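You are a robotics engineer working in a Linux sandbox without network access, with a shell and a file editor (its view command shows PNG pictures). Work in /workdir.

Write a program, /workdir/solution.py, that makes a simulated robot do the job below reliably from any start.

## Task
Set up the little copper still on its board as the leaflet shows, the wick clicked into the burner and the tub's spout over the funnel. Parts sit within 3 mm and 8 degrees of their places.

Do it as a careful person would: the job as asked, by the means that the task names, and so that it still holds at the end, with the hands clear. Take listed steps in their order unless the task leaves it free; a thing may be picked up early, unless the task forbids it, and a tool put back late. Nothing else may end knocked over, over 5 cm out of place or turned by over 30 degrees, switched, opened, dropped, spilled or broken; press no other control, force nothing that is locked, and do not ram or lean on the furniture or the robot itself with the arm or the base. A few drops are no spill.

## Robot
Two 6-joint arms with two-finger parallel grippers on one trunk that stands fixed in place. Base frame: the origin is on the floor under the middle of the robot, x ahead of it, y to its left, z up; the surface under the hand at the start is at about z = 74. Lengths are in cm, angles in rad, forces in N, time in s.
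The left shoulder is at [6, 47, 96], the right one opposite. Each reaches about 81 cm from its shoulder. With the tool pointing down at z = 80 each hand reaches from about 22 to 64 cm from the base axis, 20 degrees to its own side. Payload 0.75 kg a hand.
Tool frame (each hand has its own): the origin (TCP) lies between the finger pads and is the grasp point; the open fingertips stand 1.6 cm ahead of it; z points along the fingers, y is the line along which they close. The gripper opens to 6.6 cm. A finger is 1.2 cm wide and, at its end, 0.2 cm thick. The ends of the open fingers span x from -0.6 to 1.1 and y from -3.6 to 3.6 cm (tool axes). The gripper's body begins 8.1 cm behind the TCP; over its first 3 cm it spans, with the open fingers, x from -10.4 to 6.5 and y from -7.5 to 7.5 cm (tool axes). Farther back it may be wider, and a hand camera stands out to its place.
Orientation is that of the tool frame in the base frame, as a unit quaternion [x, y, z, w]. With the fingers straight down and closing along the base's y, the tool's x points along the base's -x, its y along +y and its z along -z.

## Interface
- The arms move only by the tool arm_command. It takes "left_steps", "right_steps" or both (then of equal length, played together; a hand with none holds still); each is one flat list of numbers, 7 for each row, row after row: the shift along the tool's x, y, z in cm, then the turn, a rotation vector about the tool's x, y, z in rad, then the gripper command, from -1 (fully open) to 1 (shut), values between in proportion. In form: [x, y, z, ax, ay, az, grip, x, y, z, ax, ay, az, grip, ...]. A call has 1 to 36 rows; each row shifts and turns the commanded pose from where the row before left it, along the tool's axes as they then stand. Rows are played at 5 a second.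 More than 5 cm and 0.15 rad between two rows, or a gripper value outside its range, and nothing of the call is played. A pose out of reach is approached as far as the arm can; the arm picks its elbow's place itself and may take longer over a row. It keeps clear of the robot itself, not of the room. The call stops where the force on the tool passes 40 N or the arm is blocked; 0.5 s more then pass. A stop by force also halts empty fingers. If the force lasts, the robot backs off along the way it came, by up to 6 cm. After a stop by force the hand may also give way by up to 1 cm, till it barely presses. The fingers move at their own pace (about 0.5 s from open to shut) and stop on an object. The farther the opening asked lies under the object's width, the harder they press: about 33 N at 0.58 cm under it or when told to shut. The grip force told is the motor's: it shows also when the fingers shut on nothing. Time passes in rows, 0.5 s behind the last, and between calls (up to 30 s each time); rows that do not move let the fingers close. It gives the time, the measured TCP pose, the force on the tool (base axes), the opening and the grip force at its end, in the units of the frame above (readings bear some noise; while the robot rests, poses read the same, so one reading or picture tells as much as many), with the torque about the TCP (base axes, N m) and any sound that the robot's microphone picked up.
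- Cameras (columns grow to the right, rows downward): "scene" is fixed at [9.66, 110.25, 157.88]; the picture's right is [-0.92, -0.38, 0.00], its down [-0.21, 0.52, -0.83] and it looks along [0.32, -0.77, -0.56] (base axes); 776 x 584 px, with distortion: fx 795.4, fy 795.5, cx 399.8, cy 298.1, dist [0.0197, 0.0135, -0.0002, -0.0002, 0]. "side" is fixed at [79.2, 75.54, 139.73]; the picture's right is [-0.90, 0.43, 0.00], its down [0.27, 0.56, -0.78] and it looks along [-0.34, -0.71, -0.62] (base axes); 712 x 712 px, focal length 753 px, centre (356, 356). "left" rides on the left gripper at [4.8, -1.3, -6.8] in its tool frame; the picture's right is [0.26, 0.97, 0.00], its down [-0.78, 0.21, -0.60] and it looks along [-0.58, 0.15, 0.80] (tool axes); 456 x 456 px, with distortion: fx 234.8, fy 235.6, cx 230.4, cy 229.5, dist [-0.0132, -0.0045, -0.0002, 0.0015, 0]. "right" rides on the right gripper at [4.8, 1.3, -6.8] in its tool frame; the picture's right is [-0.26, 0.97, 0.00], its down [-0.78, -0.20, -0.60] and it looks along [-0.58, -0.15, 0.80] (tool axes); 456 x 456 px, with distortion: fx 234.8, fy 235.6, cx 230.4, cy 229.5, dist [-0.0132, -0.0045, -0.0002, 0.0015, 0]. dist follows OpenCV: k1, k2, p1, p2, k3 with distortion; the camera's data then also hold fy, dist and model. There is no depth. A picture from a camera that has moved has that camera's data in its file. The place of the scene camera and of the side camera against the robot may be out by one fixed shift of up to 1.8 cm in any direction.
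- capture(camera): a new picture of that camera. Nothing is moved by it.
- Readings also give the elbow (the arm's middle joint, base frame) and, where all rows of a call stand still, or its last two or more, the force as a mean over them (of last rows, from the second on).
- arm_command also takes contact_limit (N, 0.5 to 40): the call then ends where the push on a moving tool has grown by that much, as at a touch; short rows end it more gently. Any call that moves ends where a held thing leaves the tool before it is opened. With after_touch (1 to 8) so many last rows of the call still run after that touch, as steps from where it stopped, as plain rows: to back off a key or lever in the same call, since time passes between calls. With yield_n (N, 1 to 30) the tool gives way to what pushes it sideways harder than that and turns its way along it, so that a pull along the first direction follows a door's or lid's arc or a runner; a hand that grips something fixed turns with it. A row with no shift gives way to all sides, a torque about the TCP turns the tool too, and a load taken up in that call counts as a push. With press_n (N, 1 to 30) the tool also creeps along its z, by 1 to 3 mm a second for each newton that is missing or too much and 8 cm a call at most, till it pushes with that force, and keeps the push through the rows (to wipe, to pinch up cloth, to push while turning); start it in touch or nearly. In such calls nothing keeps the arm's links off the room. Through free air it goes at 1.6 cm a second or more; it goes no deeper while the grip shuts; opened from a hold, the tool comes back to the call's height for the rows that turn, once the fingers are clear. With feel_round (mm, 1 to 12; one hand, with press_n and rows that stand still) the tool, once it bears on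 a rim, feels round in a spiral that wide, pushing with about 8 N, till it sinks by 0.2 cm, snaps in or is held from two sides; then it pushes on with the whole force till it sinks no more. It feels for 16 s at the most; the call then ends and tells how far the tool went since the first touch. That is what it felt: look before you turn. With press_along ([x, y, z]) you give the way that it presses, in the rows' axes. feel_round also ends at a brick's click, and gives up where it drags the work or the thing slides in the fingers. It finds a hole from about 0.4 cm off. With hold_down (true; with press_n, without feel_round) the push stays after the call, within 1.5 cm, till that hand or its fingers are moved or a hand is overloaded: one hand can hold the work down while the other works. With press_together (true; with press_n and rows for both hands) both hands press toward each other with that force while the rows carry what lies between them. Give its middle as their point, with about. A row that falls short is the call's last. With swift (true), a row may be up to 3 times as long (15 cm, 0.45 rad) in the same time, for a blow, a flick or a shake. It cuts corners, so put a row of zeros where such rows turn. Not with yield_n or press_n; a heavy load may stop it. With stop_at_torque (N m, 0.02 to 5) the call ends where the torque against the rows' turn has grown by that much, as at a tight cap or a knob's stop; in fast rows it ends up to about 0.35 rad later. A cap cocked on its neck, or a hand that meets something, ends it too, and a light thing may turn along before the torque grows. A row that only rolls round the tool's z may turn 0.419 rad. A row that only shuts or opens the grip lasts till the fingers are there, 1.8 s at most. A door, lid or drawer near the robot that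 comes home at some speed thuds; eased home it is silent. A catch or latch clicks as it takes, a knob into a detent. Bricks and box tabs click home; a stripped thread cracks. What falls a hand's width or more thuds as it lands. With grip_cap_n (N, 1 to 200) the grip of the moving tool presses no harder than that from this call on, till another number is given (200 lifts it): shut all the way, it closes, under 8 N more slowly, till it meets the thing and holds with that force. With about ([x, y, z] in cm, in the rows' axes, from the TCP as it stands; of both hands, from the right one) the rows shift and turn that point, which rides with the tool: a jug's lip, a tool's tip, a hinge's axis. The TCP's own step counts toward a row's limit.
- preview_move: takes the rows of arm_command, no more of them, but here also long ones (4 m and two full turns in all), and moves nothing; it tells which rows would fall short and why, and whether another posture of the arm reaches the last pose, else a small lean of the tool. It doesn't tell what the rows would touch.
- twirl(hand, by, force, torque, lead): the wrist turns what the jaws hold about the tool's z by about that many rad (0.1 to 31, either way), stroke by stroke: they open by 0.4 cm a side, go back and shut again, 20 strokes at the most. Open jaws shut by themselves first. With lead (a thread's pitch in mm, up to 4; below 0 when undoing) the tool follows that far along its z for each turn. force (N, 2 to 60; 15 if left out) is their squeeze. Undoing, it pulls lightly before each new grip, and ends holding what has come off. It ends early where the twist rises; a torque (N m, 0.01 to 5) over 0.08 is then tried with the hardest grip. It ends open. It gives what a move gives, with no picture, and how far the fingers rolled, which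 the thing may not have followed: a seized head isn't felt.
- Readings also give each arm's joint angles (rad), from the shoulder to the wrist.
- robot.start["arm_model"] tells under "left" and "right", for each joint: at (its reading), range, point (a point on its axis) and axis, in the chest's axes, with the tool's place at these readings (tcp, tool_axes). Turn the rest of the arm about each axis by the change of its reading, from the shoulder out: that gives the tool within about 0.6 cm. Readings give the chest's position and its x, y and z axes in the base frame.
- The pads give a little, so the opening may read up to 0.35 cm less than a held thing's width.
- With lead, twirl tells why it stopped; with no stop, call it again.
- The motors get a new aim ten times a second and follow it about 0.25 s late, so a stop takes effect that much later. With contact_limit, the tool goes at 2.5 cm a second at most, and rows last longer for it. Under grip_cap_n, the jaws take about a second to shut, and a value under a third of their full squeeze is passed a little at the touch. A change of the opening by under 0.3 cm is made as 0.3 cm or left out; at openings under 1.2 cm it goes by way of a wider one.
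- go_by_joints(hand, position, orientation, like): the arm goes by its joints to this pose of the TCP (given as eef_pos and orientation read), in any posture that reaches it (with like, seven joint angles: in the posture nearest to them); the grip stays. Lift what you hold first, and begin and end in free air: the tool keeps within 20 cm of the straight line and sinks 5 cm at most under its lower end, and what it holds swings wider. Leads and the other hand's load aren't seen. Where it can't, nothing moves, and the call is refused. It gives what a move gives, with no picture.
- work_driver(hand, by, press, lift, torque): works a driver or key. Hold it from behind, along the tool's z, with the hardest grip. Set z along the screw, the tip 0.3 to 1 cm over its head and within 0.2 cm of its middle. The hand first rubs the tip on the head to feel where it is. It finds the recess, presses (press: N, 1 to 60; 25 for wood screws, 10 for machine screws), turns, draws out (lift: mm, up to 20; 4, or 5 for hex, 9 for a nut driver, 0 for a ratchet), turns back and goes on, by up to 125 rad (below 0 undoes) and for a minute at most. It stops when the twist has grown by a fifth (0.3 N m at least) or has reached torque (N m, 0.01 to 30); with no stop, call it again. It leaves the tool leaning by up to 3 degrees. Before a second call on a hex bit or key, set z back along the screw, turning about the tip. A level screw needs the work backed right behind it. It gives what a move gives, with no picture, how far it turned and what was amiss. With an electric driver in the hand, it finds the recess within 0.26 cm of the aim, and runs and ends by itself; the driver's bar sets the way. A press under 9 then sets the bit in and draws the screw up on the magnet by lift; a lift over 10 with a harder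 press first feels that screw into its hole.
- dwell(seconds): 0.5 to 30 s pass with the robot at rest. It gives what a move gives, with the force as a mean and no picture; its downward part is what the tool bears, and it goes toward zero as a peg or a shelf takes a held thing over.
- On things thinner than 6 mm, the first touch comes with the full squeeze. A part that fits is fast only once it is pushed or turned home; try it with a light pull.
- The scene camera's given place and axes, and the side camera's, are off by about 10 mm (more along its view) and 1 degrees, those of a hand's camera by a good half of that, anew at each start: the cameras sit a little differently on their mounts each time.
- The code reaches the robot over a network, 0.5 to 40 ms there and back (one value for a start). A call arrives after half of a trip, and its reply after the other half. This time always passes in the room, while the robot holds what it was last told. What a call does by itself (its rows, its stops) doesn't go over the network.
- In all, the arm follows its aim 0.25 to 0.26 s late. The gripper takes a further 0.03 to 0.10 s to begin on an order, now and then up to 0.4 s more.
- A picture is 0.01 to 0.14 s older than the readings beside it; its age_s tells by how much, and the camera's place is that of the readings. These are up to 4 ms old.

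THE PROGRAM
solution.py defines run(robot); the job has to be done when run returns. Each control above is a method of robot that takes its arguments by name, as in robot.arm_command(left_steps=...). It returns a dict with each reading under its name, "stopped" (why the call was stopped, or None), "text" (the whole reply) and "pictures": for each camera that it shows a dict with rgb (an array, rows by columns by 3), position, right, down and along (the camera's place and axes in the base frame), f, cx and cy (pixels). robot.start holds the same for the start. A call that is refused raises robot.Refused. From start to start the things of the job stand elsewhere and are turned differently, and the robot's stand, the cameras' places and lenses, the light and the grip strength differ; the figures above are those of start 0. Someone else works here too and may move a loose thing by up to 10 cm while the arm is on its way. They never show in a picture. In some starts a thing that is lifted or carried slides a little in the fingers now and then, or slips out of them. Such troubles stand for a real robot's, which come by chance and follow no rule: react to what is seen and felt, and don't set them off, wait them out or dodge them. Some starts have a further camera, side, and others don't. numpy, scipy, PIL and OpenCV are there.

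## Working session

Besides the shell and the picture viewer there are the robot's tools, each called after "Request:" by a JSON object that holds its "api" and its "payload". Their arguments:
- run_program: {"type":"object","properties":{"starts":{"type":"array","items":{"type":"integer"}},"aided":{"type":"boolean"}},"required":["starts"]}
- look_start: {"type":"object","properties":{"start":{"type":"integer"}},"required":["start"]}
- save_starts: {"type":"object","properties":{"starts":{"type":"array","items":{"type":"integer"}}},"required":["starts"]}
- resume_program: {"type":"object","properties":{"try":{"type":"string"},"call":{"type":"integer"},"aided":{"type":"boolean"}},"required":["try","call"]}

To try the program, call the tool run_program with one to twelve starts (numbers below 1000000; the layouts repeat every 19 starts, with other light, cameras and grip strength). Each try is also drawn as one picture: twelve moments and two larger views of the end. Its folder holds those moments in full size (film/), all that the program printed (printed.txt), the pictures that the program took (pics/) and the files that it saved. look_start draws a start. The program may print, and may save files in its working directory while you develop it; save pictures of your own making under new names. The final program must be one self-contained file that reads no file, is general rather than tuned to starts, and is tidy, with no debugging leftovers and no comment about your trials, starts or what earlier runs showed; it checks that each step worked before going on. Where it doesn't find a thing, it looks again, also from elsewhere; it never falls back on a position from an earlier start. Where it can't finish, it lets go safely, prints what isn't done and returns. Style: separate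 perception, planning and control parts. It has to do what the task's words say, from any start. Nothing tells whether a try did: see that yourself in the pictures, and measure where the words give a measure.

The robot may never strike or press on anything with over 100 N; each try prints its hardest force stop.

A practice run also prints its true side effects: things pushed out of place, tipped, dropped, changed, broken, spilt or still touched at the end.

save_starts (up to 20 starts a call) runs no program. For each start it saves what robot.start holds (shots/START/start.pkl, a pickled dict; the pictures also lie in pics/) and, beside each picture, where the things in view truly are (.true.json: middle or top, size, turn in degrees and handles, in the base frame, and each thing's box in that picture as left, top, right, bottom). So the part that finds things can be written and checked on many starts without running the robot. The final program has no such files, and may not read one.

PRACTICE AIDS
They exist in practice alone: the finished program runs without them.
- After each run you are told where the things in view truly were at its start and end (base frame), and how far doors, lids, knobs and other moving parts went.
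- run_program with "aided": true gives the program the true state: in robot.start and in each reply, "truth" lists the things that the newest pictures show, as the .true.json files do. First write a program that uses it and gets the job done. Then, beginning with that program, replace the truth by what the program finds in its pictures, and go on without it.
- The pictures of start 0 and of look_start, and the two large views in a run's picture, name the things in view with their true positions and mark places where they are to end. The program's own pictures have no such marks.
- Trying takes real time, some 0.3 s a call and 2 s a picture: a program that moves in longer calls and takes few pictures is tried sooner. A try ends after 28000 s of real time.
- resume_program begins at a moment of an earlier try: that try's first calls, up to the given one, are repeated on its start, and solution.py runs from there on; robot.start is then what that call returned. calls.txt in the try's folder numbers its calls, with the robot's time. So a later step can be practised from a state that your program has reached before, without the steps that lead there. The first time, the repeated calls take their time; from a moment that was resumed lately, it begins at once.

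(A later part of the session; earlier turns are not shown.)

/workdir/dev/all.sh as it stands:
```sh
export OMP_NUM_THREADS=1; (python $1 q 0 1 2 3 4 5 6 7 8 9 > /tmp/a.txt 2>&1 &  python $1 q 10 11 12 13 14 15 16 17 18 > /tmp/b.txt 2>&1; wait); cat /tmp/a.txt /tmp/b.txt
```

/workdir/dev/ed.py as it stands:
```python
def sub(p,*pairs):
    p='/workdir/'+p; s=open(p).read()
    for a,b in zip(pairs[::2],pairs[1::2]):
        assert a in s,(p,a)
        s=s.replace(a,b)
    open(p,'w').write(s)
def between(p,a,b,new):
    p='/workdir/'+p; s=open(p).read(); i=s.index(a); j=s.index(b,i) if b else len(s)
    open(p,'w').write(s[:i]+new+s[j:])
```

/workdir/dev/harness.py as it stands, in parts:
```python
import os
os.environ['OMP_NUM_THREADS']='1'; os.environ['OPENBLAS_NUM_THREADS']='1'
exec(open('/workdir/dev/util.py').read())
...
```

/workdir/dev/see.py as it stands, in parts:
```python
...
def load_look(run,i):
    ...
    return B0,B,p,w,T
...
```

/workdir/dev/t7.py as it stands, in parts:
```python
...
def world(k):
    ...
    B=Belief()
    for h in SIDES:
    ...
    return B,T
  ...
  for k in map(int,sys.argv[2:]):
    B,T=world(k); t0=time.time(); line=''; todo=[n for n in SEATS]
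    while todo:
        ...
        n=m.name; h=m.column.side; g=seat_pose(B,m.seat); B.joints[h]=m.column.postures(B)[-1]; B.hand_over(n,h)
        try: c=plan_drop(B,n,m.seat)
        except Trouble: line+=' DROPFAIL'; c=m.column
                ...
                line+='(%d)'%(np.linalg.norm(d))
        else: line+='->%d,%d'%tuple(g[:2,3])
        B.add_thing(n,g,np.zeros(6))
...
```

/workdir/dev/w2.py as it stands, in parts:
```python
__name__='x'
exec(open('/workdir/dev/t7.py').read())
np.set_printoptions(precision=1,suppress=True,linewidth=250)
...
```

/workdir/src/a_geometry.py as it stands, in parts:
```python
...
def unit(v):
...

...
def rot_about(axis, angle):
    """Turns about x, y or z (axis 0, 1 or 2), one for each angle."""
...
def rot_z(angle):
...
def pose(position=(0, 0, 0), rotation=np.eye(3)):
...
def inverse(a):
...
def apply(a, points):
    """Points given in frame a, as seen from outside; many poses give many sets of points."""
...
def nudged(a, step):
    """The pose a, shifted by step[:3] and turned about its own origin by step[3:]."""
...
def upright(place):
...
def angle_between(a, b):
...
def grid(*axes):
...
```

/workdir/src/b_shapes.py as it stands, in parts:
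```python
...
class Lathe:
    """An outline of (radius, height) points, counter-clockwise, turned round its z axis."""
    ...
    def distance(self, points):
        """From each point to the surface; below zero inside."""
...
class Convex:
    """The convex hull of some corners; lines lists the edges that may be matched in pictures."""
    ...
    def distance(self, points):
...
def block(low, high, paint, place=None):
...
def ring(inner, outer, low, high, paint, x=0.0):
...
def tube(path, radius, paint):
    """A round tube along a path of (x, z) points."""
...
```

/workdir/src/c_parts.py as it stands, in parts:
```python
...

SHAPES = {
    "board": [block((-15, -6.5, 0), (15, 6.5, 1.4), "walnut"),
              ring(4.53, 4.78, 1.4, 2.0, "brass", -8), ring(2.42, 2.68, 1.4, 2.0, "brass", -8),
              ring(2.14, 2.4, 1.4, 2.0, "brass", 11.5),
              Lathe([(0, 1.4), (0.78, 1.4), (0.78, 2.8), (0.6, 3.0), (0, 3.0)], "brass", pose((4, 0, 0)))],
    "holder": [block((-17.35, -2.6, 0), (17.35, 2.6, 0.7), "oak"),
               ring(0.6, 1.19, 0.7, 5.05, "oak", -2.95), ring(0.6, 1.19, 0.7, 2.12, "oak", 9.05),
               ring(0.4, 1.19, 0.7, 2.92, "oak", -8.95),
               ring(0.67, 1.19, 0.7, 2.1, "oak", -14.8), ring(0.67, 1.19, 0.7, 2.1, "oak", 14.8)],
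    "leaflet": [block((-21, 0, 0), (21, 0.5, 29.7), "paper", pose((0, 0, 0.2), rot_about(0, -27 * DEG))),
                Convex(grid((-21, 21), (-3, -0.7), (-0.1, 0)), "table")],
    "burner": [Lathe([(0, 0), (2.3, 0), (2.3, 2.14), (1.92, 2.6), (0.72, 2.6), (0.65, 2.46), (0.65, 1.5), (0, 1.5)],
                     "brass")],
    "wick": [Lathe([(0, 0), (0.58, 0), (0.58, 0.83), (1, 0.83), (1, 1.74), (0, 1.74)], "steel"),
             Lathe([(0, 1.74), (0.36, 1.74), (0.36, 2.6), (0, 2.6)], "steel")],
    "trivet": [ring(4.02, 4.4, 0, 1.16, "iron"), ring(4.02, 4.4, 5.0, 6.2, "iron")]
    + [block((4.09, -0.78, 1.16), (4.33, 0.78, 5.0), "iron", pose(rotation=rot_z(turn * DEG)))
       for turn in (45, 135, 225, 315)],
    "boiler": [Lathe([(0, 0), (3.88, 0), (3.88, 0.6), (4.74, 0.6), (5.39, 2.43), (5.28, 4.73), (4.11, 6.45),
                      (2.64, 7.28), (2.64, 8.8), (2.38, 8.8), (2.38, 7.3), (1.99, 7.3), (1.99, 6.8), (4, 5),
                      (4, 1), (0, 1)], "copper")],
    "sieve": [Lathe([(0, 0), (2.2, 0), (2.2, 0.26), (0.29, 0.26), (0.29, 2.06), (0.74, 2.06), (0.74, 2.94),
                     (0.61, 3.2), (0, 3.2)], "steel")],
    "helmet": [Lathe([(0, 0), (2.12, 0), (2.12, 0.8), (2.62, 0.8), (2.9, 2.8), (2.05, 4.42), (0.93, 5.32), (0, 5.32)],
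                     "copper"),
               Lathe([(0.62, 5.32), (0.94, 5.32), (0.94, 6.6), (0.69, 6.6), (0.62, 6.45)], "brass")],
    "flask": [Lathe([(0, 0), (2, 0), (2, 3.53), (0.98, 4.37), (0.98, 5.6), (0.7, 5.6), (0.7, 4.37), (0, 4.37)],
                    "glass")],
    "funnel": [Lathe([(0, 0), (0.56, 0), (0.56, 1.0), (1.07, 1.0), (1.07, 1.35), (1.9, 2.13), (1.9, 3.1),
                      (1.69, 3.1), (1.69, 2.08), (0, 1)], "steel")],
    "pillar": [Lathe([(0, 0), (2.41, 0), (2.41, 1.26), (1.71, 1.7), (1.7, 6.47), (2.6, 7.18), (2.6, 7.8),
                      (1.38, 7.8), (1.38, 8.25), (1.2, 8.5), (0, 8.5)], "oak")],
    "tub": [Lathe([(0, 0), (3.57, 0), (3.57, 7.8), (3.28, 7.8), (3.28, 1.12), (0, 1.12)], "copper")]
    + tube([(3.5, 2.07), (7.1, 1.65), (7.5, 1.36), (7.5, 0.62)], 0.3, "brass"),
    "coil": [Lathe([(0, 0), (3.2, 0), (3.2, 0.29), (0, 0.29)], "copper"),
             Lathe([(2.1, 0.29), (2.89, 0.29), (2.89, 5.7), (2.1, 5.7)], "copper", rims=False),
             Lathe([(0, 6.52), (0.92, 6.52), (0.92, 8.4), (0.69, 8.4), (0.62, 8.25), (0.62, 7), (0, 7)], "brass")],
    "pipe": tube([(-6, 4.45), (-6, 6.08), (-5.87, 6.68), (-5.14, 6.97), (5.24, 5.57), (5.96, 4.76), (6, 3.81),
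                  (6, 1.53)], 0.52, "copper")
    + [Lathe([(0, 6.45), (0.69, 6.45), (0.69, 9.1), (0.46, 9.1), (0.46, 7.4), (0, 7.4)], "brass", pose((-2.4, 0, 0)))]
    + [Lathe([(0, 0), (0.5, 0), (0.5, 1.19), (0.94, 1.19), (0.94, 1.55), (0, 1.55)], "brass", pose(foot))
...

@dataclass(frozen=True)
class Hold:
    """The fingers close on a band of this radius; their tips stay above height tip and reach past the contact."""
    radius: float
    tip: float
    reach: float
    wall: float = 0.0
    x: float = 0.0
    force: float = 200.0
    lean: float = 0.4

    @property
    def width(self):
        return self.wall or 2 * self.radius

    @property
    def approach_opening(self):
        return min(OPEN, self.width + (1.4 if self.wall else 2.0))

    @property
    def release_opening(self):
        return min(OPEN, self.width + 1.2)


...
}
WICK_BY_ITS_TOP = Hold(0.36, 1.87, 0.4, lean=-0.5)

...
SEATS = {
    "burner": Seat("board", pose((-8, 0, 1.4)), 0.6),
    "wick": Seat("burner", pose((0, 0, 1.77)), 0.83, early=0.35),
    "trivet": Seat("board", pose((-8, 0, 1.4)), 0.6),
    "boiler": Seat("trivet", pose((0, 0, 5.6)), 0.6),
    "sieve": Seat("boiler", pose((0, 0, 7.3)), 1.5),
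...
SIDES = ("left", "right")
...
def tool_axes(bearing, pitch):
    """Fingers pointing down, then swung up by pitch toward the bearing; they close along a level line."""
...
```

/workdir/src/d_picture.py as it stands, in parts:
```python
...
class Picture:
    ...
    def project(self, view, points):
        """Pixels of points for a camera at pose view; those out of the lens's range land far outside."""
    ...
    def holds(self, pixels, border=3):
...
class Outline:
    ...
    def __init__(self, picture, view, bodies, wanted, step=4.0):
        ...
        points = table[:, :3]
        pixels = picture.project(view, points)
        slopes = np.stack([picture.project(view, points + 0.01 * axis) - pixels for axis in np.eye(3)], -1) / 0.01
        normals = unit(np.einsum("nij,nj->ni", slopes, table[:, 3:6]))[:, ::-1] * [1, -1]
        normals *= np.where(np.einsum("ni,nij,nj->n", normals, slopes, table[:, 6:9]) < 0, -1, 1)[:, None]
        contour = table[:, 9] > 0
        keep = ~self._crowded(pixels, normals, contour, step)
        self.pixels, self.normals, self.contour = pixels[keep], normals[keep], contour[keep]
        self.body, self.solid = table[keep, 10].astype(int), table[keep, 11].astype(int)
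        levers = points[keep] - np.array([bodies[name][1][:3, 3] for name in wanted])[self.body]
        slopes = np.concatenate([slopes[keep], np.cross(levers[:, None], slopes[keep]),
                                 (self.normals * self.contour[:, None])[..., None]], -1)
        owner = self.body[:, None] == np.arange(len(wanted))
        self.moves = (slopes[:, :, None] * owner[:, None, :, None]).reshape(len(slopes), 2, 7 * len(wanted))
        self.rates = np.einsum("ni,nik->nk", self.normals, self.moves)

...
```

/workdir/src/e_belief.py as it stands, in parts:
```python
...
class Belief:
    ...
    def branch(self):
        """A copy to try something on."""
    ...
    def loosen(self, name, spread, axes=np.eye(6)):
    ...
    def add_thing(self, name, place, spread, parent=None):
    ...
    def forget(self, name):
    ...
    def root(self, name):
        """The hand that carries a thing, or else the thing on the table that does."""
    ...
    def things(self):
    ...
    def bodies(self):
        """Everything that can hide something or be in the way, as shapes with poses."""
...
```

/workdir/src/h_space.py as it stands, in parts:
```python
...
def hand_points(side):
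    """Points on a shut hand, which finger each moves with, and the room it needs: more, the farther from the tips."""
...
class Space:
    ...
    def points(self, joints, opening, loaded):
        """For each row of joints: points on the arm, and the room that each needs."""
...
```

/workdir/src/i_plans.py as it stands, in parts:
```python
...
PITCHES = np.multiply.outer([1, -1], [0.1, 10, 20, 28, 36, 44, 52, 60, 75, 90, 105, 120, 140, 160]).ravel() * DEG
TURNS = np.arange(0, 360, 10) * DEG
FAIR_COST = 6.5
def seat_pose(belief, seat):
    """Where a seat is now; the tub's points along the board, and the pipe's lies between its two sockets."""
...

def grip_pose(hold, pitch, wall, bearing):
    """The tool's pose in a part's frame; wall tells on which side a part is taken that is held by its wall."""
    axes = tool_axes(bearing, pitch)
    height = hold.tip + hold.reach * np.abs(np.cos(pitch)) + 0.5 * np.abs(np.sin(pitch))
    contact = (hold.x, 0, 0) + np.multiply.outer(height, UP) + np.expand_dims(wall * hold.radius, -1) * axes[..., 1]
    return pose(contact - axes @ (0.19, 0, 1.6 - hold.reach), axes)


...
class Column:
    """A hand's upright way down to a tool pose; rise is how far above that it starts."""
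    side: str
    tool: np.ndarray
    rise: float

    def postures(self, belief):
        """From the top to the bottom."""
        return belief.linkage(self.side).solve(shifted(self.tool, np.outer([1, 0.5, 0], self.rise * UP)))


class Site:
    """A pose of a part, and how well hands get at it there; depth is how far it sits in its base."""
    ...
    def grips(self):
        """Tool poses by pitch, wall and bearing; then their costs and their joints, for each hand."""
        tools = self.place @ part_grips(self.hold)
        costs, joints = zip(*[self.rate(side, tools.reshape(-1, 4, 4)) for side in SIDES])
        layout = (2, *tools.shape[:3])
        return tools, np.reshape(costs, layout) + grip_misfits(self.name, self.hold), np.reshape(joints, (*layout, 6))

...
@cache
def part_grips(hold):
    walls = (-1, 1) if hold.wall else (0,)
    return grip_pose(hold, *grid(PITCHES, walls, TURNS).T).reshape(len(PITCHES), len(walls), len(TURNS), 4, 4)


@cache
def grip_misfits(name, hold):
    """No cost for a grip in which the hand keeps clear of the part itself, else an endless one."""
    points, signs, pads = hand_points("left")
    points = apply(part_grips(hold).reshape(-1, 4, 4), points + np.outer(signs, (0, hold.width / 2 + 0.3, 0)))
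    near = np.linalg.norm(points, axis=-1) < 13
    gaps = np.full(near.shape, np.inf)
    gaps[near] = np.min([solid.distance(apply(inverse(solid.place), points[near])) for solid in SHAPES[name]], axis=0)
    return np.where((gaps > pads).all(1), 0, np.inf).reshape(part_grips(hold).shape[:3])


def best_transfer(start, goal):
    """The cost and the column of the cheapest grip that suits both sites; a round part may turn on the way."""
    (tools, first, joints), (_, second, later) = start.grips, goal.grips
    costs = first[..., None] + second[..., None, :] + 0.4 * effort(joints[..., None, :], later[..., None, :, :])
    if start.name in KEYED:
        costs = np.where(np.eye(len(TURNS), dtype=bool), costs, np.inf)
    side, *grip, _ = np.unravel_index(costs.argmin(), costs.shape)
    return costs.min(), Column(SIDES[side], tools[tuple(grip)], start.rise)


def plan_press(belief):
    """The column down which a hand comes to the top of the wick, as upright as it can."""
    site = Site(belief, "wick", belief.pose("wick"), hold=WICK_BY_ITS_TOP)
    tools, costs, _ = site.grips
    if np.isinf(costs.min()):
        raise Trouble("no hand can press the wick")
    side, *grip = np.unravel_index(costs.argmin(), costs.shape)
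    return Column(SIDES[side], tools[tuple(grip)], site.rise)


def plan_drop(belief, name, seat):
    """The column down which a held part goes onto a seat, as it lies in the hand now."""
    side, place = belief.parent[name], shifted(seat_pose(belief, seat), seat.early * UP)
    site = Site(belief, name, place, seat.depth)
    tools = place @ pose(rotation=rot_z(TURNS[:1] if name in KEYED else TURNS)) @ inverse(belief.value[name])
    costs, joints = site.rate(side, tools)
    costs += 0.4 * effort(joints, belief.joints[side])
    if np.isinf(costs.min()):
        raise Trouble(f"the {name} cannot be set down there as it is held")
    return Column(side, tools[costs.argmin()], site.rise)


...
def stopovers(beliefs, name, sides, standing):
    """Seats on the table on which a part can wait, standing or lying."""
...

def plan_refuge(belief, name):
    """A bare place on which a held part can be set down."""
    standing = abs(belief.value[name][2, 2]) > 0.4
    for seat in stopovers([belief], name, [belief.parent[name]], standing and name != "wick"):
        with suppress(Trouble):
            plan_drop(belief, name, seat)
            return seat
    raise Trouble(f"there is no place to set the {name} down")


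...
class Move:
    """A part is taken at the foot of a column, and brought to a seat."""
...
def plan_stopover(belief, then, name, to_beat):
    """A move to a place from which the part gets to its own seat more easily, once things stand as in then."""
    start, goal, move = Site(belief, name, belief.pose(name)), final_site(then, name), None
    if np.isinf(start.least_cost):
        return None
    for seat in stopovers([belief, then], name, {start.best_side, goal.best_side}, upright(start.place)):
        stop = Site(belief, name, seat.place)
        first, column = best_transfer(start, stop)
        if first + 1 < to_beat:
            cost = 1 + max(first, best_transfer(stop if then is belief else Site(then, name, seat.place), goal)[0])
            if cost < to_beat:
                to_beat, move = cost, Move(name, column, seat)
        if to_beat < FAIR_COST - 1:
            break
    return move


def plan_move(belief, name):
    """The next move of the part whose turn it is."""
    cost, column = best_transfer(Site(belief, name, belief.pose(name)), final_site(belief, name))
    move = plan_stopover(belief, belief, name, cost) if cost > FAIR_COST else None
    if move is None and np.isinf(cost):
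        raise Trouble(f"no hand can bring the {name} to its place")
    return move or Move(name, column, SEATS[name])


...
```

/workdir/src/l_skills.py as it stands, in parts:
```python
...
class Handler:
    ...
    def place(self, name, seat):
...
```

View /workdir/v/a.png

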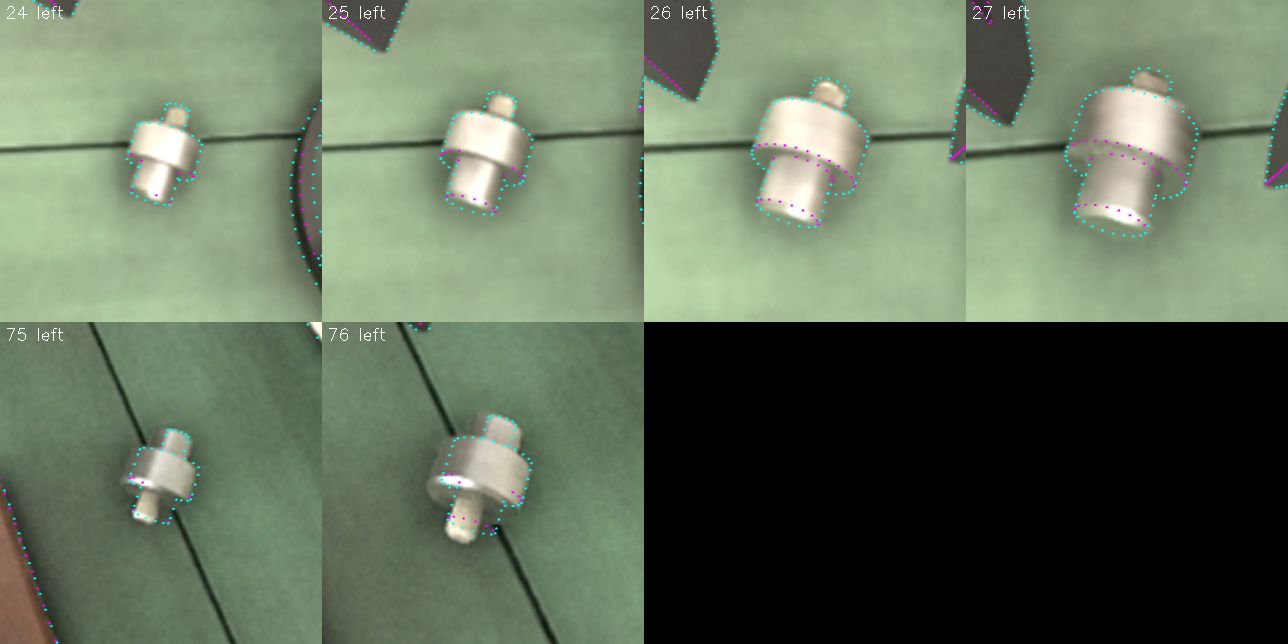

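```bash
cd /workdir && cat > dev/ba3.py <<'E'
# shape adjustment on logged looks, things held at their true poses
import os; os.environ['OMP_NUM_THREADS']='1'
_argv=list(__import__('sys').argv); __name__='x'
exec(open('/workdir/dev/see.py').read())
exec(open('/workdir/src/d_picture.py').read().replace("self.body, self.solid = table","self.points=points[keep]; self.body, self.solid = table"))
np.set_printoptions(precision=2,suppress=True,linewidth=200)
from multiprocessing import Pool
cv2.setNumThreads(1)
BASE={n:list(s) for n,s in SHAPES.items()}
P={}
for n,sh in BASE.items():
    for s in sh:
        if isinstance(s,Lathe) and np.allclose(s.place[:3,:3],np.eye(3)):
            for r,z in s.outline:
                if r>0: P.setdefault((n,'r',round(r,3)),len(P))
                P.setdefault((n,'z',round(z+s.place[2,3],3)),len(P))
def setshape(th):
    for n,sh in BASE.items():
        for i,s in enumerate(sh):
            if isinstance(s,Lathe) and np.allclose(s.place[:3,:3],np.eye(3)):
                o=[(r+(th[P[n,'r',round(r,3)]] if r>0 else 0),z+th[P[n,'z',round(z+s.place[2,3],3)]]) for r,z in s.outline]
                SHAPES[n][i]=Lathe(o,s.paint,s.place,s.rims,s.flanks)
def true_z(n,T):
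    z=T[n][2,3]; nom=NOM.get(n)
    return nom if nom and abs(z-nom)<.1 else (74. if abs(z-74)<.06 else None)
NOM={}
for n,s in SEATS.items(): NOM[n]=NOM.get(s.base,74.)+s.place[2,3]
def setup(run,i):
    B0,B,p,w,T=load_look(run,i); cam=B.pose((p.side,'camera')); B.cov=B.cov*0.01
    names=[n for n in B.things() if n in T and n!='leaflet' and B.root(n) not in SIDES and np.linalg.norm(B.pose(n)[:3,3]-cam[:3,3])<36
           and np.linalg.norm(B.pose(n)[:3,3]-T[n][:3,3])<1.5 and n!='wick' and true_z(n,T) and p.holds(p.project(cam,apply(B.pose(n),(0,0,1))),-60)]
    if w and w[0]=='wick' and WICK and B.root('wick') not in SIDES and 'wick' in T and angle_between(B.pose('wick')[:3,2],T['wick'][:3,2])<.3: return B,p,['wick'],True
    if not names: return None
    ref='board' if 'board' in names else min(names,key=lambda n:np.linalg.norm(B.pose(n)[:3,3]-cam[:3,3]))
    W=B.pose(ref)@inverse(T[ref]) if ref=='board' else pose(B.pose(ref)[:3,3]-T[ref][:3,3])
    c=T[ref][:3,3]; B.put('world',W@pose(c),(.15,.15,.15,.01,.01,.015))
    old={n:B.pose(n) for n in B.things()}
    for n in B.things():
        if B.root(n) not in SIDES: B.value[n],B.parent[n]=old[n],None
    for n in names:
        t=T[n].copy(); t[2,3]=true_z(n,T)
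        B.add_thing(n,W@t,(.04,.04,.01,.001,.001,.008),'world')
    return B,p,names,False
def one(a):
    run,i,th=a; setshape(th); s=setup(run,i)
    if s is None: return None
    B,p,names,free=s
    if free: B.loosen('wick',(.1,.1,.1,.05,.05,.05))
    f=Fit(B,p,names)
    if not f.scores: return None
    o=f.outline; good=[k for k,n in enumerate(names) if f.scores.get(n,0)>(.6 if free else .75)]
    w=f.weight*np.isin(o.body,good); J=np.zeros((len(w),len(P)))
    for k in good:
        n=names[k]; bp=nudged(f.bodies[n][1],f.steps[7*k:7*k+6])
        for j,(s,s0) in enumerate(zip(SHAPES[n],BASE[n])):
            m=np.flatnonzero((o.body==k)&(o.solid==j))
            if not len(m) or not(isinstance(s,Lathe) and np.allclose(s.place[:3,:3],np.eye(3))): continue
            pl=bp@s.place; q=apply(inverse(pl),o.points[m]); rz=np.c_[np.hypot(q[:,0],q[:,1]),q[:,2]]
            off=rz[:,None]-s.start; t=np.clip((off*s.run).sum(-1)/(s.run**2).sum(-1),0,1); seg=np.linalg.norm(off-t[...,None]*s.run,axis=-1).argmin(1); t=t[np.arange(len(m)),seg]
            g=o.rates[m,7*k:7*k+3]; dr=(g*(unit(q*(1,1,0))@pl[:3,:3].T)).sum(1); dz=g@pl[:3,2]
            for row,sg,tt,a,b in zip(m,seg,t,dr,dz):
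                for v,ww in ((sg,1-tt),((sg+1)%len(s.outline),tt)):
                    r,z=s0.outline[v]
                    if r>0: J[row,P[n,'r',round(r,3)]]+=ww*a
                    J[row,P[n,'z',round(z+s0.place[2,3],3)]]+=ww*b
    A=np.c_[J,o.rates]; H=(A.T*w)@A; g=(A.T*w)@f.target; k=len(P)
    K=f.spread@inverse(np.eye(len(f.spread))+H[k:,k:]@f.spread)
    return H[:k,:k]-H[:k,k:]@K@H[k:,:k],g[:k]-H[:k,k:]@K@g[k:],f.scores,{n:f.steps[7*k+6] for k,n in enumerate(names) if n in f.scores}
WICK=True
def main(jobs,iters=3):
    th=np.zeros(len(P)); sig=np.full(len(P),.06)
    for (n,a,v),i in P.items():
        if a=='z' and v==0 or (n in('board','holder') and a=='z' and v in(1.4,.7)): sig[i]=1e-4
        if n=='wick' and v in(1,2.6): sig[i]=1e-3
    for it in range(iters):
        with Pool(2) as pool: R=[r for r in pool.map(one,[(*j,th) for j in jobs],8) if r]
        H=sum(r[0] for r in R)*.1; g=sum(r[1] for r in R)*.1
        C=inverse(H+np.diag(sig**-2.)); th=th+C@(g-th/sig**2)*(1.3 if it<iters-1 else 1)
        print(it,len(R),' '.join('%s%d(%.1f)'%(n[:3],100*np.mean([r[2][n] for r in R if n in r[2]]),np.mean([r[3][n] for r in R if n in r[3]])) for n in SHAPES if any(n in r[2] for r in R)),flush=True)
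    for n in SHAPES:
        l=['%s%g:%.2f'%(a,v,v+th[i]) for (m,a,v),i in P.items() if m==n and abs(th[i])>.015 and np.sqrt(C[i,i])<.04]
        if l: print(n,' '.join(l))
    pickle.dump({k:(th[i],np.sqrt(C[i,i])) for k,i in P.items()},open('/workdir/dev/ba3.pkl','wb'))
import types,sys
sys.modules['x']=types.ModuleType('x'); sys.modules['x'].one=one
jobs=[]
for a in _argv[2:]:
    run,*r=a.split(':'); ids=sorted(int(os.path.basename(f)[:3]) for f in glob.glob(f'/workdir/runs/{run}/looks/*.pkl'))
    jobs+=[(run,i) for i in (ids[int(r[0])-1:int(r[1]):int(r[2])] if r else ids)]
print(len(jobs)); main(jobs,int(_argv[1]))
E
for r in runs/02[2-4]*; do echo $r $(ls $r/looks | wc -l); done; time python dev/ba3.py 4 025_start1:24:27:1
```

```text
runs/022_start7 0
runs/022_start8 0
runs/023_start1 0
runs/023_start14 223
runs/023_start7 231
runs/023_start8 25
runs/024_start1 5
runs/024_start14 289
runs/024_start7 323
runs/024_start8 289
4
0 4 wic73(-0.1)
1 4 wic76(-0.1)
2 4 wic76(-0.1)
3 4 wic76(-0.1)
wick z1.74:1.76 r0.36:0.31
real	0m2.200s
user	0m1.977s
sys	0m0.219s
```

```bash
cd /workdir && time python dev/ba3.py 4 024_start14 024_start8 024_start7 023_start14 023_start7
```

```text
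1355
0 1311 boa88(-0.4) hol92(-0.1) bur89(0.1) tri78(0.1) boi91(0.0) sie91(-0.0) hel85(0.0) fla89(0.0) fun96(-0.0) pil91(-0.0) tub90(-0.1) coi86(-0.0) pip90(-0.1) the86(-0.2)
1 1311 boa88(-0.4) hol92(-0.3) bur90(0.0) tri79(0.1) boi92(-0.0) sie92(-0.1) hel85(-0.0) fla89(-0.0) fun96(-0.1) pil91(-0.1) tub91(-0.1) coi87(-0.1) pip90(-0.1) the86(-0.0)
2 1311 boa88(-0.4) hol92(-0.3) bur89(0.0) tri79(0.1) boi92(-0.0) sie93(-0.1) hel85(-0.0) fla89(-0.0) fun96(-0.1) pil91(-0.0) tub91(-0.1) coi87(-0.1) pip90(-0.0) the86(-0.0)
3 1311 boa89(-0.4) hol92(-0.3) bur90(0.0) tri79(0.1) boi92(-0.0) sie94(-0.1) hel85(-0.0) fla89(-0.0) fun96(-0.1) pil91(-0.0) tub91(-0.1) coi87(-0.1) pip90(-0.1) the86(-0.0)
board r4.53:4.58 r4.78:4.82 z2:2.09 r2.42:2.48 r2.68:2.73 r2.14:2.18 r2.4:2.44 r0.78:0.80 r0.6:0.62 z3:3.09
holder r0.6:0.62 r1.19:1.21 z5.05:5.08 z2.12:2.17 r0.4:0.35 z2.92:2.94 r0.67:0.64 z2.1:2.12
burner r2.3:2.32 z2.14:2.19 r0.72:0.75 r0.65:0.68 z1.5:1.47
trivet r4.4:4.42 z6.2:6.11
boiler z0.6:0.57 r4.74:4.66 r5.39:5.42 z2.43:2.48 z4.73:4.81 r4.11:4.08 z6.45:6.55 r2.64:2.66 z7.28:7.34 z8.8:8.86 r2.38:2.41 z7.3:7.20 r1.99:2.05 z6.8:6.76 r4:4.02
sieve r2.2:2.24 z0.26:0.12 z2.06:1.93 r0.74:0.77 z2.94:2.90 z3.2:3.08
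helmet z0.8:0.87 r2.62:2.71 r2.9:2.92 z2.8:2.89 z4.42:4.45 r0.93:0.95 z6.6:6.64 r0.69:0.77 z6.45:6.47
flask z3.53:3.60 z4.37:4.41 z5.6:5.63
funnel z1:1.02 z2.13:2.15 z3.1:3.08 r1.69:1.67
pillar z1.26:1.30 r1.71:1.69 z6.47:6.50 z7.18:7.21 z7.8:7.82 r1.38:1.40 z8.5:8.52
tub z7.8:7.83 r3.28:3.34 z1.12:1.08
coil z0.29:0.26 z6.52:6.59 r0.92:0.95 z8.4:8.37 r0.69:0.75 z8.25:8.21
pipe z6.45:6.54 z9.1:9.07 r0.46:0.49 z4.09:4.12 z1.19:1.24
thermometer r0.3:0.27 z2.3:2.36 r1.9:1.86 z3.2:3.16 r1.78:1.76 z3.4:3.38
real	8m28.913s
user	16m21.136s
sys	0m25.706s
```

```bash
cd /workdir && python - <<'E'
exec(open('/workdir/dev/ed.py').read())
between('src/c_parts.py','SHAPES = {','\n\n@dataclass(frozen=True)\nclass Hold','''SHAPES = {
    "board": [block((-15, -6.5, 0), (15, 6.5, 1.4), "walnut"),
              ring(4.57, 4.81, 1.4, 2.07, "brass", -8), ring(2.47, 2.72, 1.4, 2.07, "brass", -8),
              ring(2.18, 2.43, 1.4, 2.07, "brass", 11.5),
              Lathe([(0, 1.4), (0.8, 1.4), (0.8, 2.8), (0.62, 3.07), (0, 3.07)], "brass", pose((4, 0, 0)))],
    "holder": [block((-17.35, -2.6, 0), (17.35, 2.6, 0.7), "oak"),
               ring(0.62, 1.21, 0.7, 5.08, "oak", -2.95), ring(0.62, 1.21, 0.7, 2.17, "oak", 9.05),
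               ring(0.38, 1.21, 0.7, 2.94, "oak", -8.95),
               ring(0.64, 1.21, 0.7, 2.12, "oak", -14.8), ring(0.64, 1.21, 0.7, 2.12, "oak", 14.8)],
    "leaflet": [block((-21, 0, 0), (21, 0.5, 29.7), "paper", pose((0, 0, 0.2), rot_about(0, -27 * DEG))),
                Convex(grid((-21, 21), (-3, -0.7), (-0.1, 0)), "table")],
    "burner": [Lathe([(0, 0), (2.32, 0), (2.32, 2.19), (1.92, 2.6), (0.75, 2.6), (0.68, 2.46), (0.68, 1.47), (0, 1.47)],
                     "brass")],
    "wick": [Lathe([(0, 0), (0.58, 0), (0.58, 0.83), (1, 0.83), (1, 1.76), (0, 1.76)], "steel"),
             Lathe([(0, 1.76), (0.29, 1.76), (0.29, 2.6), (0, 2.6)], "steel")],
    "trivet": [ring(4.02, 4.42, 0, 1.16, "iron"), ring(4.02, 4.42, 5.0, 6.12, "iron")]
    + [block((4.09, -0.78, 1.16), (4.33, 0.78, 5.0), "iron", pose(rotation=rot_z(turn * DEG)))
       for turn in (45, 135, 225, 315)],
    "boiler": [Lathe([(0, 0), (3.88, 0), (3.88, 0.57), (4.66, 0.57), (5.42, 2.48), (5.28, 4.81), (4.08, 6.55),
                      (2.66, 7.34), (2.66, 8.86), (2.41, 8.86), (2.41, 7.2), (2.05, 7.2), (2.05, 6.76), (4, 5),
                      (4, 1), (0, 1)], "copper")],
    "sieve": [Lathe([(0, 0), (2.24, 0), (2.24, 0.14), (0.29, 0.14), (0.29, 1.93), (0.77, 1.93), (0.77, 2.9),
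                     (0.61, 3.09), (0, 3.09)], "steel")],
    "helmet": [Lathe([(0, 0), (2.12, 0), (2.12, 0.87), (2.71, 0.87), (2.92, 2.89), (2.05, 4.45), (0.95, 5.32), (0, 5.32)],
                     "copper"),
               Lathe([(0.62, 5.32), (0.94, 5.32), (0.94, 6.64), (0.77, 6.64), (0.62, 6.47)], "brass")],
    "flask": [Lathe([(0, 0), (2, 0), (2, 3.6), (0.98, 4.41), (0.98, 5.63), (0.7, 5.63), (0.7, 4.41), (0, 4.41)],
                    "glass")],
    "funnel": [Lathe([(0, 0), (0.56, 0), (0.56, 1.02), (1.07, 1.02), (1.07, 1.35), (1.9, 2.15), (1.9, 3.08),
                      (1.67, 3.08), (1.67, 2.08), (0, 1.02)], "steel")],
    "pillar": [Lathe([(0, 0), (2.41, 0), (2.41, 1.3), (1.69, 1.7), (1.69, 6.5), (2.6, 7.21), (2.6, 7.82),
                      (1.4, 7.82), (1.4, 8.25), (1.2, 8.52), (0, 8.52)], "oak")],
    "tub": [Lathe([(0, 0), (3.57, 0), (3.57, 7.83), (3.34, 7.83), (3.34, 1.08), (0, 1.08)], "copper")]
    + tube([(3.5, 2.07), (7.1, 1.65), (7.5, 1.36), (7.5, 0.62)], 0.3, "brass"),
    "coil": [Lathe([(0, 0), (3.2, 0), (3.2, 0.26), (0, 0.26)], "copper"),
             Lathe([(2.1, 0.26), (2.89, 0.26), (2.89, 5.7), (2.1, 5.7)], "copper", rims=False),
             Lathe([(0, 6.59), (0.95, 6.59), (0.95, 8.37), (0.75, 8.37), (0.62, 8.21), (0.62, 7), (0, 7)], "brass")],
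    "pipe": tube([(-6, 4.45), (-6, 6.08), (-5.87, 6.68), (-5.14, 6.97), (5.24, 5.57), (5.96, 4.76), (6, 3.81),
                  (6, 1.53)], 0.52, "copper")
    + [Lathe([(0, 6.54), (0.69, 6.54), (0.69, 9.07), (0.49, 9.07), (0.49, 7.4), (0, 7.4)], "brass", pose((-2.4, 0, 0)))]
    + [Lathe([(0, 0), (0.5, 0), (0.5, 1.22), (0.94, 1.22), (0.94, 1.55), (0, 1.55)], "brass", pose(foot))
       for foot in ((-6, 0, 2.9), (6, 0, 0))],
    "thermometer": [Lathe([(0, 0), (0.27, 0), (0.27, 2.36), (1.86, 2.36), (1.86, 3.16), (1.76, 3.38), (0, 3.38)], "steel"),
                    Lathe([(0, 3.38), (1.6, 3.38), (1.6, 3.4), (0, 3.4)], "white", rims=False, flanks=False)],
}
''')
sub('dev/ba3.py','def setshape(th):','''BL={'board':(15,6.5,0,1.4),'holder':(17.35,2.6,0,.7)}
for n in BL:
    c=BASE[n][0].corners; BL[n]=(c[:,0].max(),c[:,1].max(),c[:,2].min(),c[:,2].max())
    for a,v in zip('XYLH',BL[n]): P[n,a,v]=len(P)
def setshape(th):
    for n,v in BL.items():
        x,y,l,h=[w+th[P[n,a,w]] for a,w in zip('XYLH',v)]; SHAPES[n][0]=block((-x,-y,l),(x,y,h),BASE[n][0].paint)''',
"            if not len(m) or not(","""            if len(m) and j==0 and n in BL:
                q=apply(inverse(bp),o.points[m]); c=s.corners; g=o.rates[m,7*k:7*k+3]@bp[:3,:3]
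                for a,v,ax,ref in zip('XYLH',BL[n],(0,1,2,2),(c[:,0].max(),c[:,1].max(),c[:,2].min(),c[:,2].max())):
                    J[m,P[n,a,v]]=g[:,ax]*(np.abs((np.abs(q[:,ax]) if ax<2 else q[:,ax])-ref)<.03)*(np.sign(q[:,ax]) if ax<2 else 1)
            if not len(m) or not(""")
E
time python dev/ba3.py 4 024_start14:1:999:3 024_start8:2:999:3 024_start7:1:999:3 023_start14:1:999:3 023_start7:1:999:3
```

```text
453
0 440 boa89(-0.4) hol92(-0.2) bur90(0.0) tri79(0.1) boi92(-0.0) sie93(-0.1) hel85(-0.0) fla89(-0.0) fun96(-0.0) pil91(-0.0) tub91(0.0) coi87(-0.0) pip90(-0.1) the86(0.0)
1 440 boa90(-0.2) hol92(-0.1) bur90(0.0) tri79(0.1) boi92(-0.0) sie93(-0.1) hel85(-0.0) fla89(-0.1) fun97(-0.1) pil91(-0.0) tub91(-0.0) coi87(-0.0) pip90(-0.1) the86(0.0)
2 440 boa90(-0.1) hol92(-0.2) bur90(0.0) tri79(0.1) boi92(-0.0) sie94(-0.1) hel85(-0.0) fla90(-0.0) fun97(-0.1) pil91(-0.0) tub91(-0.0) coi87(-0.0) pip90(-0.1) the86(0.0)
3 440 boa91(-0.1) hol92(-0.2) bur90(0.0) tri79(0.1) boi92(-0.0) sie94(-0.1) hel85(-0.0) fla90(-0.1) fun97(-0.1) pil91(-0.0) tub91(0.0) coi87(-0.0) pip90(-0.1) the86(0.0)
board r4.57:4.62 r4.81:4.83 z2.07:2.11 r2.47:2.54 r2.72:2.75 r2.18:2.21 r0.8:0.78 z2.8:2.74 r0.62:0.60 z3.07:3.02 X15:14.96 Y6.5:6.47 L0:0.31 H1.4:1.28
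holder r0.38:0.36 Y2.6:2.58 L0:-0.02
burner z2.19:2.16 z2.6:2.57
trivet z5:4.98 z6.12:6.09
boiler z0.57:0.55 z4.81:4.79 r4.08:4.06 z6.55:6.53 z7.34:7.31 z8.86:8.83 z7.2:7.16 r2.05:2.07 z6.76:6.74
sieve z0.14:0.11 z1.93:1.91 z2.9:2.88 z3.09:3.06
helmet z0.87:0.89 z5.32:5.30 z6.64:6.62 z6.47:6.45
flask z3.6:3.58 z5.63:5.60
funnel z3.08:3.05 z2.08:2.05
pillar z1.7:1.72 z7.82:7.80 z8.25:8.29
tub r3.34:3.36
thermometer z3.16:3.14
real	2m37.050s
user	5m3.902s
sys	0m6.013s
```

```bash
cd /workdir && python - <<'E'
exec(open('/workdir/dev/ed.py').read())
between('src/c_parts.py','    "board": [block','    "holder"','''    "board": [block((-14.96, -6.47, 0.31), (14.96, 6.47, 1.28), "walnut"),
              ring(4.6, 4.83, 1.4, 2.1, "brass", -8), ring(2.52, 2.75, 1.4, 2.1, "brass", -8),
              ring(2.2, 2.43, 1.4, 2.1, "brass", 11.5),
              Lathe([(0, 1.4), (0.78, 1.4), (0.78, 2.74), (0.6, 3.02), (0, 3.02)], "brass", pose((4, 0, 0)))],
''')
sub('src/c_parts.py',"(2.32, 2.19), (1.92, 2.6), (0.75, 2.6)","(2.32, 2.16), (1.92, 2.57), (0.75, 2.57)",
"5.0, 6.12,","5.0, 6.09,",
"""(3.88, 0.57), (4.66, 0.57), (5.42, 2.48), (5.28, 4.81), (4.08, 6.55),
                      (2.66, 7.34), (2.66, 8.86), (2.41, 8.86), (2.41, 7.2), (2.05, 7.2), (2.05, 6.76)""",
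"""(3.88, 0.55), (4.66, 0.55), (5.42, 2.47), (5.28, 4.79), (4.06, 6.53),
                      (2.66, 7.31), (2.66, 8.83), (2.41, 8.83), (2.41, 7.16), (2.07, 7.16), (2.07, 6.74)""",
"""(2.24, 0.14), (0.29, 0.14), (0.29, 1.93), (0.77, 1.93), (0.77, 2.9),
                     (0.61, 3.09), (0, 3.09)""","""(2.24, 0.12), (0.29, 0.12), (0.29, 1.91), (0.77, 1.91), (0.77, 2.88),
                     (0.61, 3.06), (0, 3.06)""",
"(0.94, 6.64), (0.77, 6.64), (0.62, 6.47)","(0.94, 6.62), (0.77, 6.62), (0.62, 6.45)",
"(2, 3.6), (0.98, 4.41), (0.98, 5.63), (0.7, 5.63)","(2, 3.58), (0.98, 4.41), (0.98, 5.6), (0.7, 5.6)",
"""(1.9, 3.08),
                      (1.67, 3.08), (1.67, 2.08)""","""(1.9, 3.05),
                      (1.67, 3.05), (1.67, 2.05)""",
"""(2.6, 7.82),
                      (1.4, 7.82), (1.4, 8.25)""","""(2.6, 7.8),
                      (1.4, 7.8), (1.4, 8.29)""","(3.34, 7.83), (3.34, 1.08)","(3.35, 7.83), (3.35, 1.08)")

# holds with skews
sub('src/c_parts.py','''    """The fingers close on a band of this radius; their tips stay above height tip and reach past the contact."""
''','''    """The fingers close on a band of this radius; their tips stay above height tip and reach past the contact.

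    skews lists the angles at which they may close across the band, and lean is the hand's best slant.
    """
''',"    lean: float = 0.4\n","    lean: float = 0.4\n    skews: tuple = (0,)\n",
"WICK_BY_ITS_TOP = Hold(0.36, 1.87, 0.4, lean=-0.5)","WICK_BY_ITS_TOP = Hold(0.29, 1.87, 0.4, lean=-0.5)\nWICK_ANYHOW = Hold(1.15, 0.75, 0.35, skews=tuple(np.array([0, 25, -25, 50, -50, 70, -70, 90]) * DEG))")

between('src/i_plans.py','def grip_pose(','@dataclass\nclass Column','')
between('src/i_plans.py','@cache\ndef part_grips','def best_transfer','''@cache
def part_grips(hold):
    """Tool poses in a part's frame: by pitch, by skew or by the wall that is taken, and by bearing."""
    pitch, wall, skew, bearing = grid(PITCHES, (-1, 1) if hold.wall else (0,), hold.skews, TURNS).T
    axes = rot_z(bearing) @ rot_about(0, skew) @ tool_axes(0, pitch)
    height = hold.tip + hold.reach * np.abs(np.cos(pitch)) + 0.5 * np.abs(np.sin(pitch))
    contact = (hold.x, 0, 0) + np.outer(height, UP) + hold.radius * wall[:, None] * axes[..., 1]
    return pose(contact - axes @ (0.19, 0, 1.6 - hold.reach), axes).reshape(len(PITCHES), -1, len(TURNS), 4, 4)


@cache
def grip_costs(name, hold):
    """A skewed grip costs a little; one in which the hand does not keep clear of the part itself is ruled out."""
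    grips = part_grips(hold)
    points, signs, pads = hand_points("left")
    points = apply(grips.reshape(-1, 4, 4), points + np.outer(signs, (0, hold.width / 2 + 0.3, 0)))
    near = np.linalg.norm(points, axis=-1) < 13
    gaps = np.full(near.shape, np.inf)
    gaps[near] = np.min([solid.distance(apply(inverse(solid.place), points[near])) for solid in SHAPES[name]], axis=0)
    skew = np.arcsin(np.clip(grips[..., 2, 1], -1, 1))
    return np.where((gaps > pads).all(1).reshape(skew.shape), np.abs(np.sin(2 * skew)) + 0.5 * np.abs(skew), np.inf)


''')
sub('src/i_plans.py','grip_misfits(','grip_costs(')
sub('src/i_plans.py','''    side: str
    tool: np.ndarray
    rise: float
''','''    side: str
    tool: np.ndarray
    rise: float
    hold: Hold
''','"""A hand\'s upright way down to a tool pose; rise is how far above that it starts."""','"""A hand\'s upright way down to a tool pose at which it has this hold; rise is how far above that it starts."""',
"Column(SIDES[side], tools[tuple(grip)], start.rise)","Column(SIDES[side], tools[tuple(grip)], start.rise, start.hold)",
"Column(SIDES[side], tools[tuple(grip)], site.rise)","Column(SIDES[side], tools[tuple(grip)], site.rise, site.hold)",
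"def plan_drop(belief, name, seat):","def plan_drop(belief, name, hold, seat):","site = Site(belief, name, place, seat.depth)\n","site = Site(belief, name, place, seat.depth, hold)\n",
"Column(side, tools[costs.argmin()], site.rise)","Column(side, tools[costs.argmin()], site.rise, hold)",
"def plan_refuge(belief, name):","def plan_refuge(belief, name, hold):","plan_drop(belief, name, seat)\n            return seat","plan_drop(belief, name, hold, seat)\n            return seat")
between('src/i_plans.py','    if np.isinf(start.least_cost):\n        return None','def plan_move','''    if name == "wick" and start.least_cost > 3:
        start = Site(belief, name, start.place, hold=WICK_ANYHOW)
    if np.isinf(start.least_cost):
        return None
    for seat in stopovers([belief, then], name, {start.best_side, goal.best_side}, upright(start.place)):
        second = best_transfer(Site(then, name, seat.place), goal)[0]
        if 1 + second < to_beat:
            first, column = best_transfer(start, Site(belief, name, seat.place, hold=start.hold))
            if 1 + first < to_beat:
                to_beat, move = 1 + max(first, second), Move(name, column, seat)
        if to_beat < FAIR_COST - 1:
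            break
    return move


''')
sub('dev/t7.py','plan_drop(B,n,m.seat)','plan_drop(B,n,m.column.hold,m.seat)',"todo=[n for n in SEATS]","todo=[n for n in SEATS][:int(sys.argv[1])]","line+='->%d,%d'%tuple(g[:2,3])","line+='->%d,%d'%tuple(g[:2,3])+('/s%d'%(np.arcsin((inverse(B.value[n]))[2,1])/DEG) if n=='wick' else '')")
sub('dev/all.sh','$1 q','$1 ${2:-99}')
E
time bash dev/all.sh dev/t7.py 2
```

```text
0  bur l10(24) wic l0->40,40/s0 wic l60(21) 6
1  bur l10(27) wic l12->28,20/s90 wic l60(24) 6
2  bur l20(24) wic l0->30,24/s0 wic l60(30) 3
3  bur l36(27) wic l46->36,8/s-25 wic l15->36,14/s0 wic l60(23) 18
4  bur l20(29) wic l0->34,26/s0 wic l60(25) 3
5  bur l10(25) wic r0->38,-8/s0 wic r0->38,0/s0 wic l60(27) 9
6  bur l36(25) wic l15->28,20/s0 wic l52(26) 4
7  bur l20(27) wic l60(22) 1
8  bur l20(28) wic l44(22) 1
9  bur l20(24) wic l60(22) 1
10  bur l10(28) wic l60(22) 2
11  bur l10(24) wic l60(29) 1
12  bur l36(25) wic XX 3
13  bur l20(27) wic l15->42,50/s0 wic l52(23) 4
14  bur l10(24) wic l15->36,54/s0 wic l60(22) 3
15  bur l10(25) wic l0->42,36/s0 wic l60(25) 4
16  bur l36(25) wic XX 0
17  bur l20(29) wic l30->44,30/s-49 wic l60(28) 11
18  bur l20(29) wic l0->40,30/s0 wic l60(24) 3
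real	0m52.744s
user	1m22.666s
sys	0m1.586s
```

```bash
cd /workdir && cat > dev/w3.py <<'E'
__name__='x'
exec(open('/workdir/dev/t7.py').read())
np.set_printoptions(precision=1,suppress=True,linewidth=250)
for k in map(int,sys.argv[1:]):
    B,T=world(k); B.add_thing('burner',seat_pose(B,SEATS['burner']),np.zeros(6))
    print(k,Site(B,'wick',B.pose('wick'),hold=WICK_ANYHOW).least_cost)
    for n in B.things():
        if n!='wick' and np.linalg.norm(B.pose(n)[:2,3]-B.pose('wick')[:2,3])<30:
            b=B.branch(); b.forget(n); s=Site(b,'wick',B.pose('wick'),hold=WICK_ANYHOW); c=s.grips[1]; i=np.unravel_index(c.argmin(),c.shape); t=s.grips[0][i[1:]]
            print('  without',n,B.pose(n)[:3,3],round(s.least_cost,1),i[0],'skew',WICK_ANYHOW.skews[i[2]]/DEG,'z',t[:3,2],'y',t[:3,1])
E
python dev/w3.py 12 16
```

```text
12 inf
  without board [49.3  6.5 74. ] inf 0 skew 0.0 z [ 0.5 -0.9  0. ] y [0.9 0.5 0. ]
  without burner [51.  -1.3 75.4] inf 0 skew 0.0 z [ 0.5 -0.9  0. ] y [0.9 0.5 0. ]
  without coil [ 33.4 -17.5  74. ] inf 0 skew 0.0 z [ 0.5 -0.9  0. ] y [0.9 0.5 0. ]
  without pipe [29.9  7.7 75. ] 3.4 0 skew -70.0 z [-0.2 -0.1 -1. ] y [ 0.2 -1.   0.1]
  without thermometer [29.7 19.7 75.3] inf 0 skew 0.0 z [ 0.5 -0.9  0. ] y [0.9 0.5 0. ]
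  without flask [ 47.7 -19.   74. ] inf 0 skew 0.0 z [ 0.5 -0.9  0. ] y [0.9 0.5 0. ]
  without holder [29.9 10.7 74. ] inf 0 skew 0.0 z [ 0.5 -0.9  0. ] y [0.9 0.5 0. ]
16 inf
  without board [56.6  9.8 74. ] inf 0 skew 0.0 z [-0.9  0.4  0. ] y [-0.4 -0.9  0. ]
  without boiler [56.8 35.4 74. ] 0.9 0 skew 0.0 z [ 0.5 -0.2 -0.9] y [ 0.4  0.9 -0. ]
  without helmet [58.6 55.5 74. ] inf 0 skew 0.0 z [-0.9  0.4  0. ] y [-0.4 -0.9  0. ]
  without leaflet [73. 10. 74.] 7.1 0 skew -25.0 z [ 0.3  0.2 -0.9] y [-0.   1.   0.2]
```

Request:
{"api": "look_start", "payload": {"start": 12}}

```text
time_s: 0.0
left_eef_pos: [33.4, 11.75, 104.26]
left_orientation: [0.001, 1.0, 0.004, -0.004]
left_contact_force: [0.8, -0.2, -0.4]
left_ft_torque: [0.01, 0.0, 0.0]
left_gripper_width: 6.59
left_finger_force: 0.1
left_joint angles: [0.909, 0.312, 0.0, 1.206, 0.002, 1.634, 0.908]
left_elbow: [15.2, 35.2, 122.7]
right_eef_pos: [32.15, -14.78, 101.13]
right_orientation: [0.001, 1.0, -0.004, -0.003]
right_contact_force: [0.5, 1.1, 0.3]
right_ft_torque: [0.03, -0.01, 0.0]
right_gripper_width: 6.59
right_finger_force: 0.0
right_joint angles: [0.888, 0.204, 0.0, 1.47, 0.002, 1.48, 0.888]
right_elbow: [13.51, -37.81, 124.19]
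chest position: [-0.01, -0.03, 96.0]
chest axes: [[1.0, -0.0004, 0.0], [0.0004, 1.0, 0.0], [0.0, 0.0, 1.0]]
pictures: runs/027_start12/pics/000_scene.png, runs/027_start12/pics/000_right.png, runs/027_start12/pics/000_left.png, runs/027_start12/pics/000_side.png
```

```bash
cd /workdir && python -c "
import cv2,numpy as np
a=cv2.imread('runs/027_start12/pics/000_scene.png'); b=cv2.imread('runs/027_start12/pics/000_side.png')
cv2.imwrite('v/a.png',np.hstack([cv2.resize(a[130:450,280:600],(640,640),interpolation=cv2.INTER_CUBIC),cv2.resize(b[150:500,250:600],(640,640),interpolation=cv2.INTER_CUBIC)]))"
```

```text
(no output)
```

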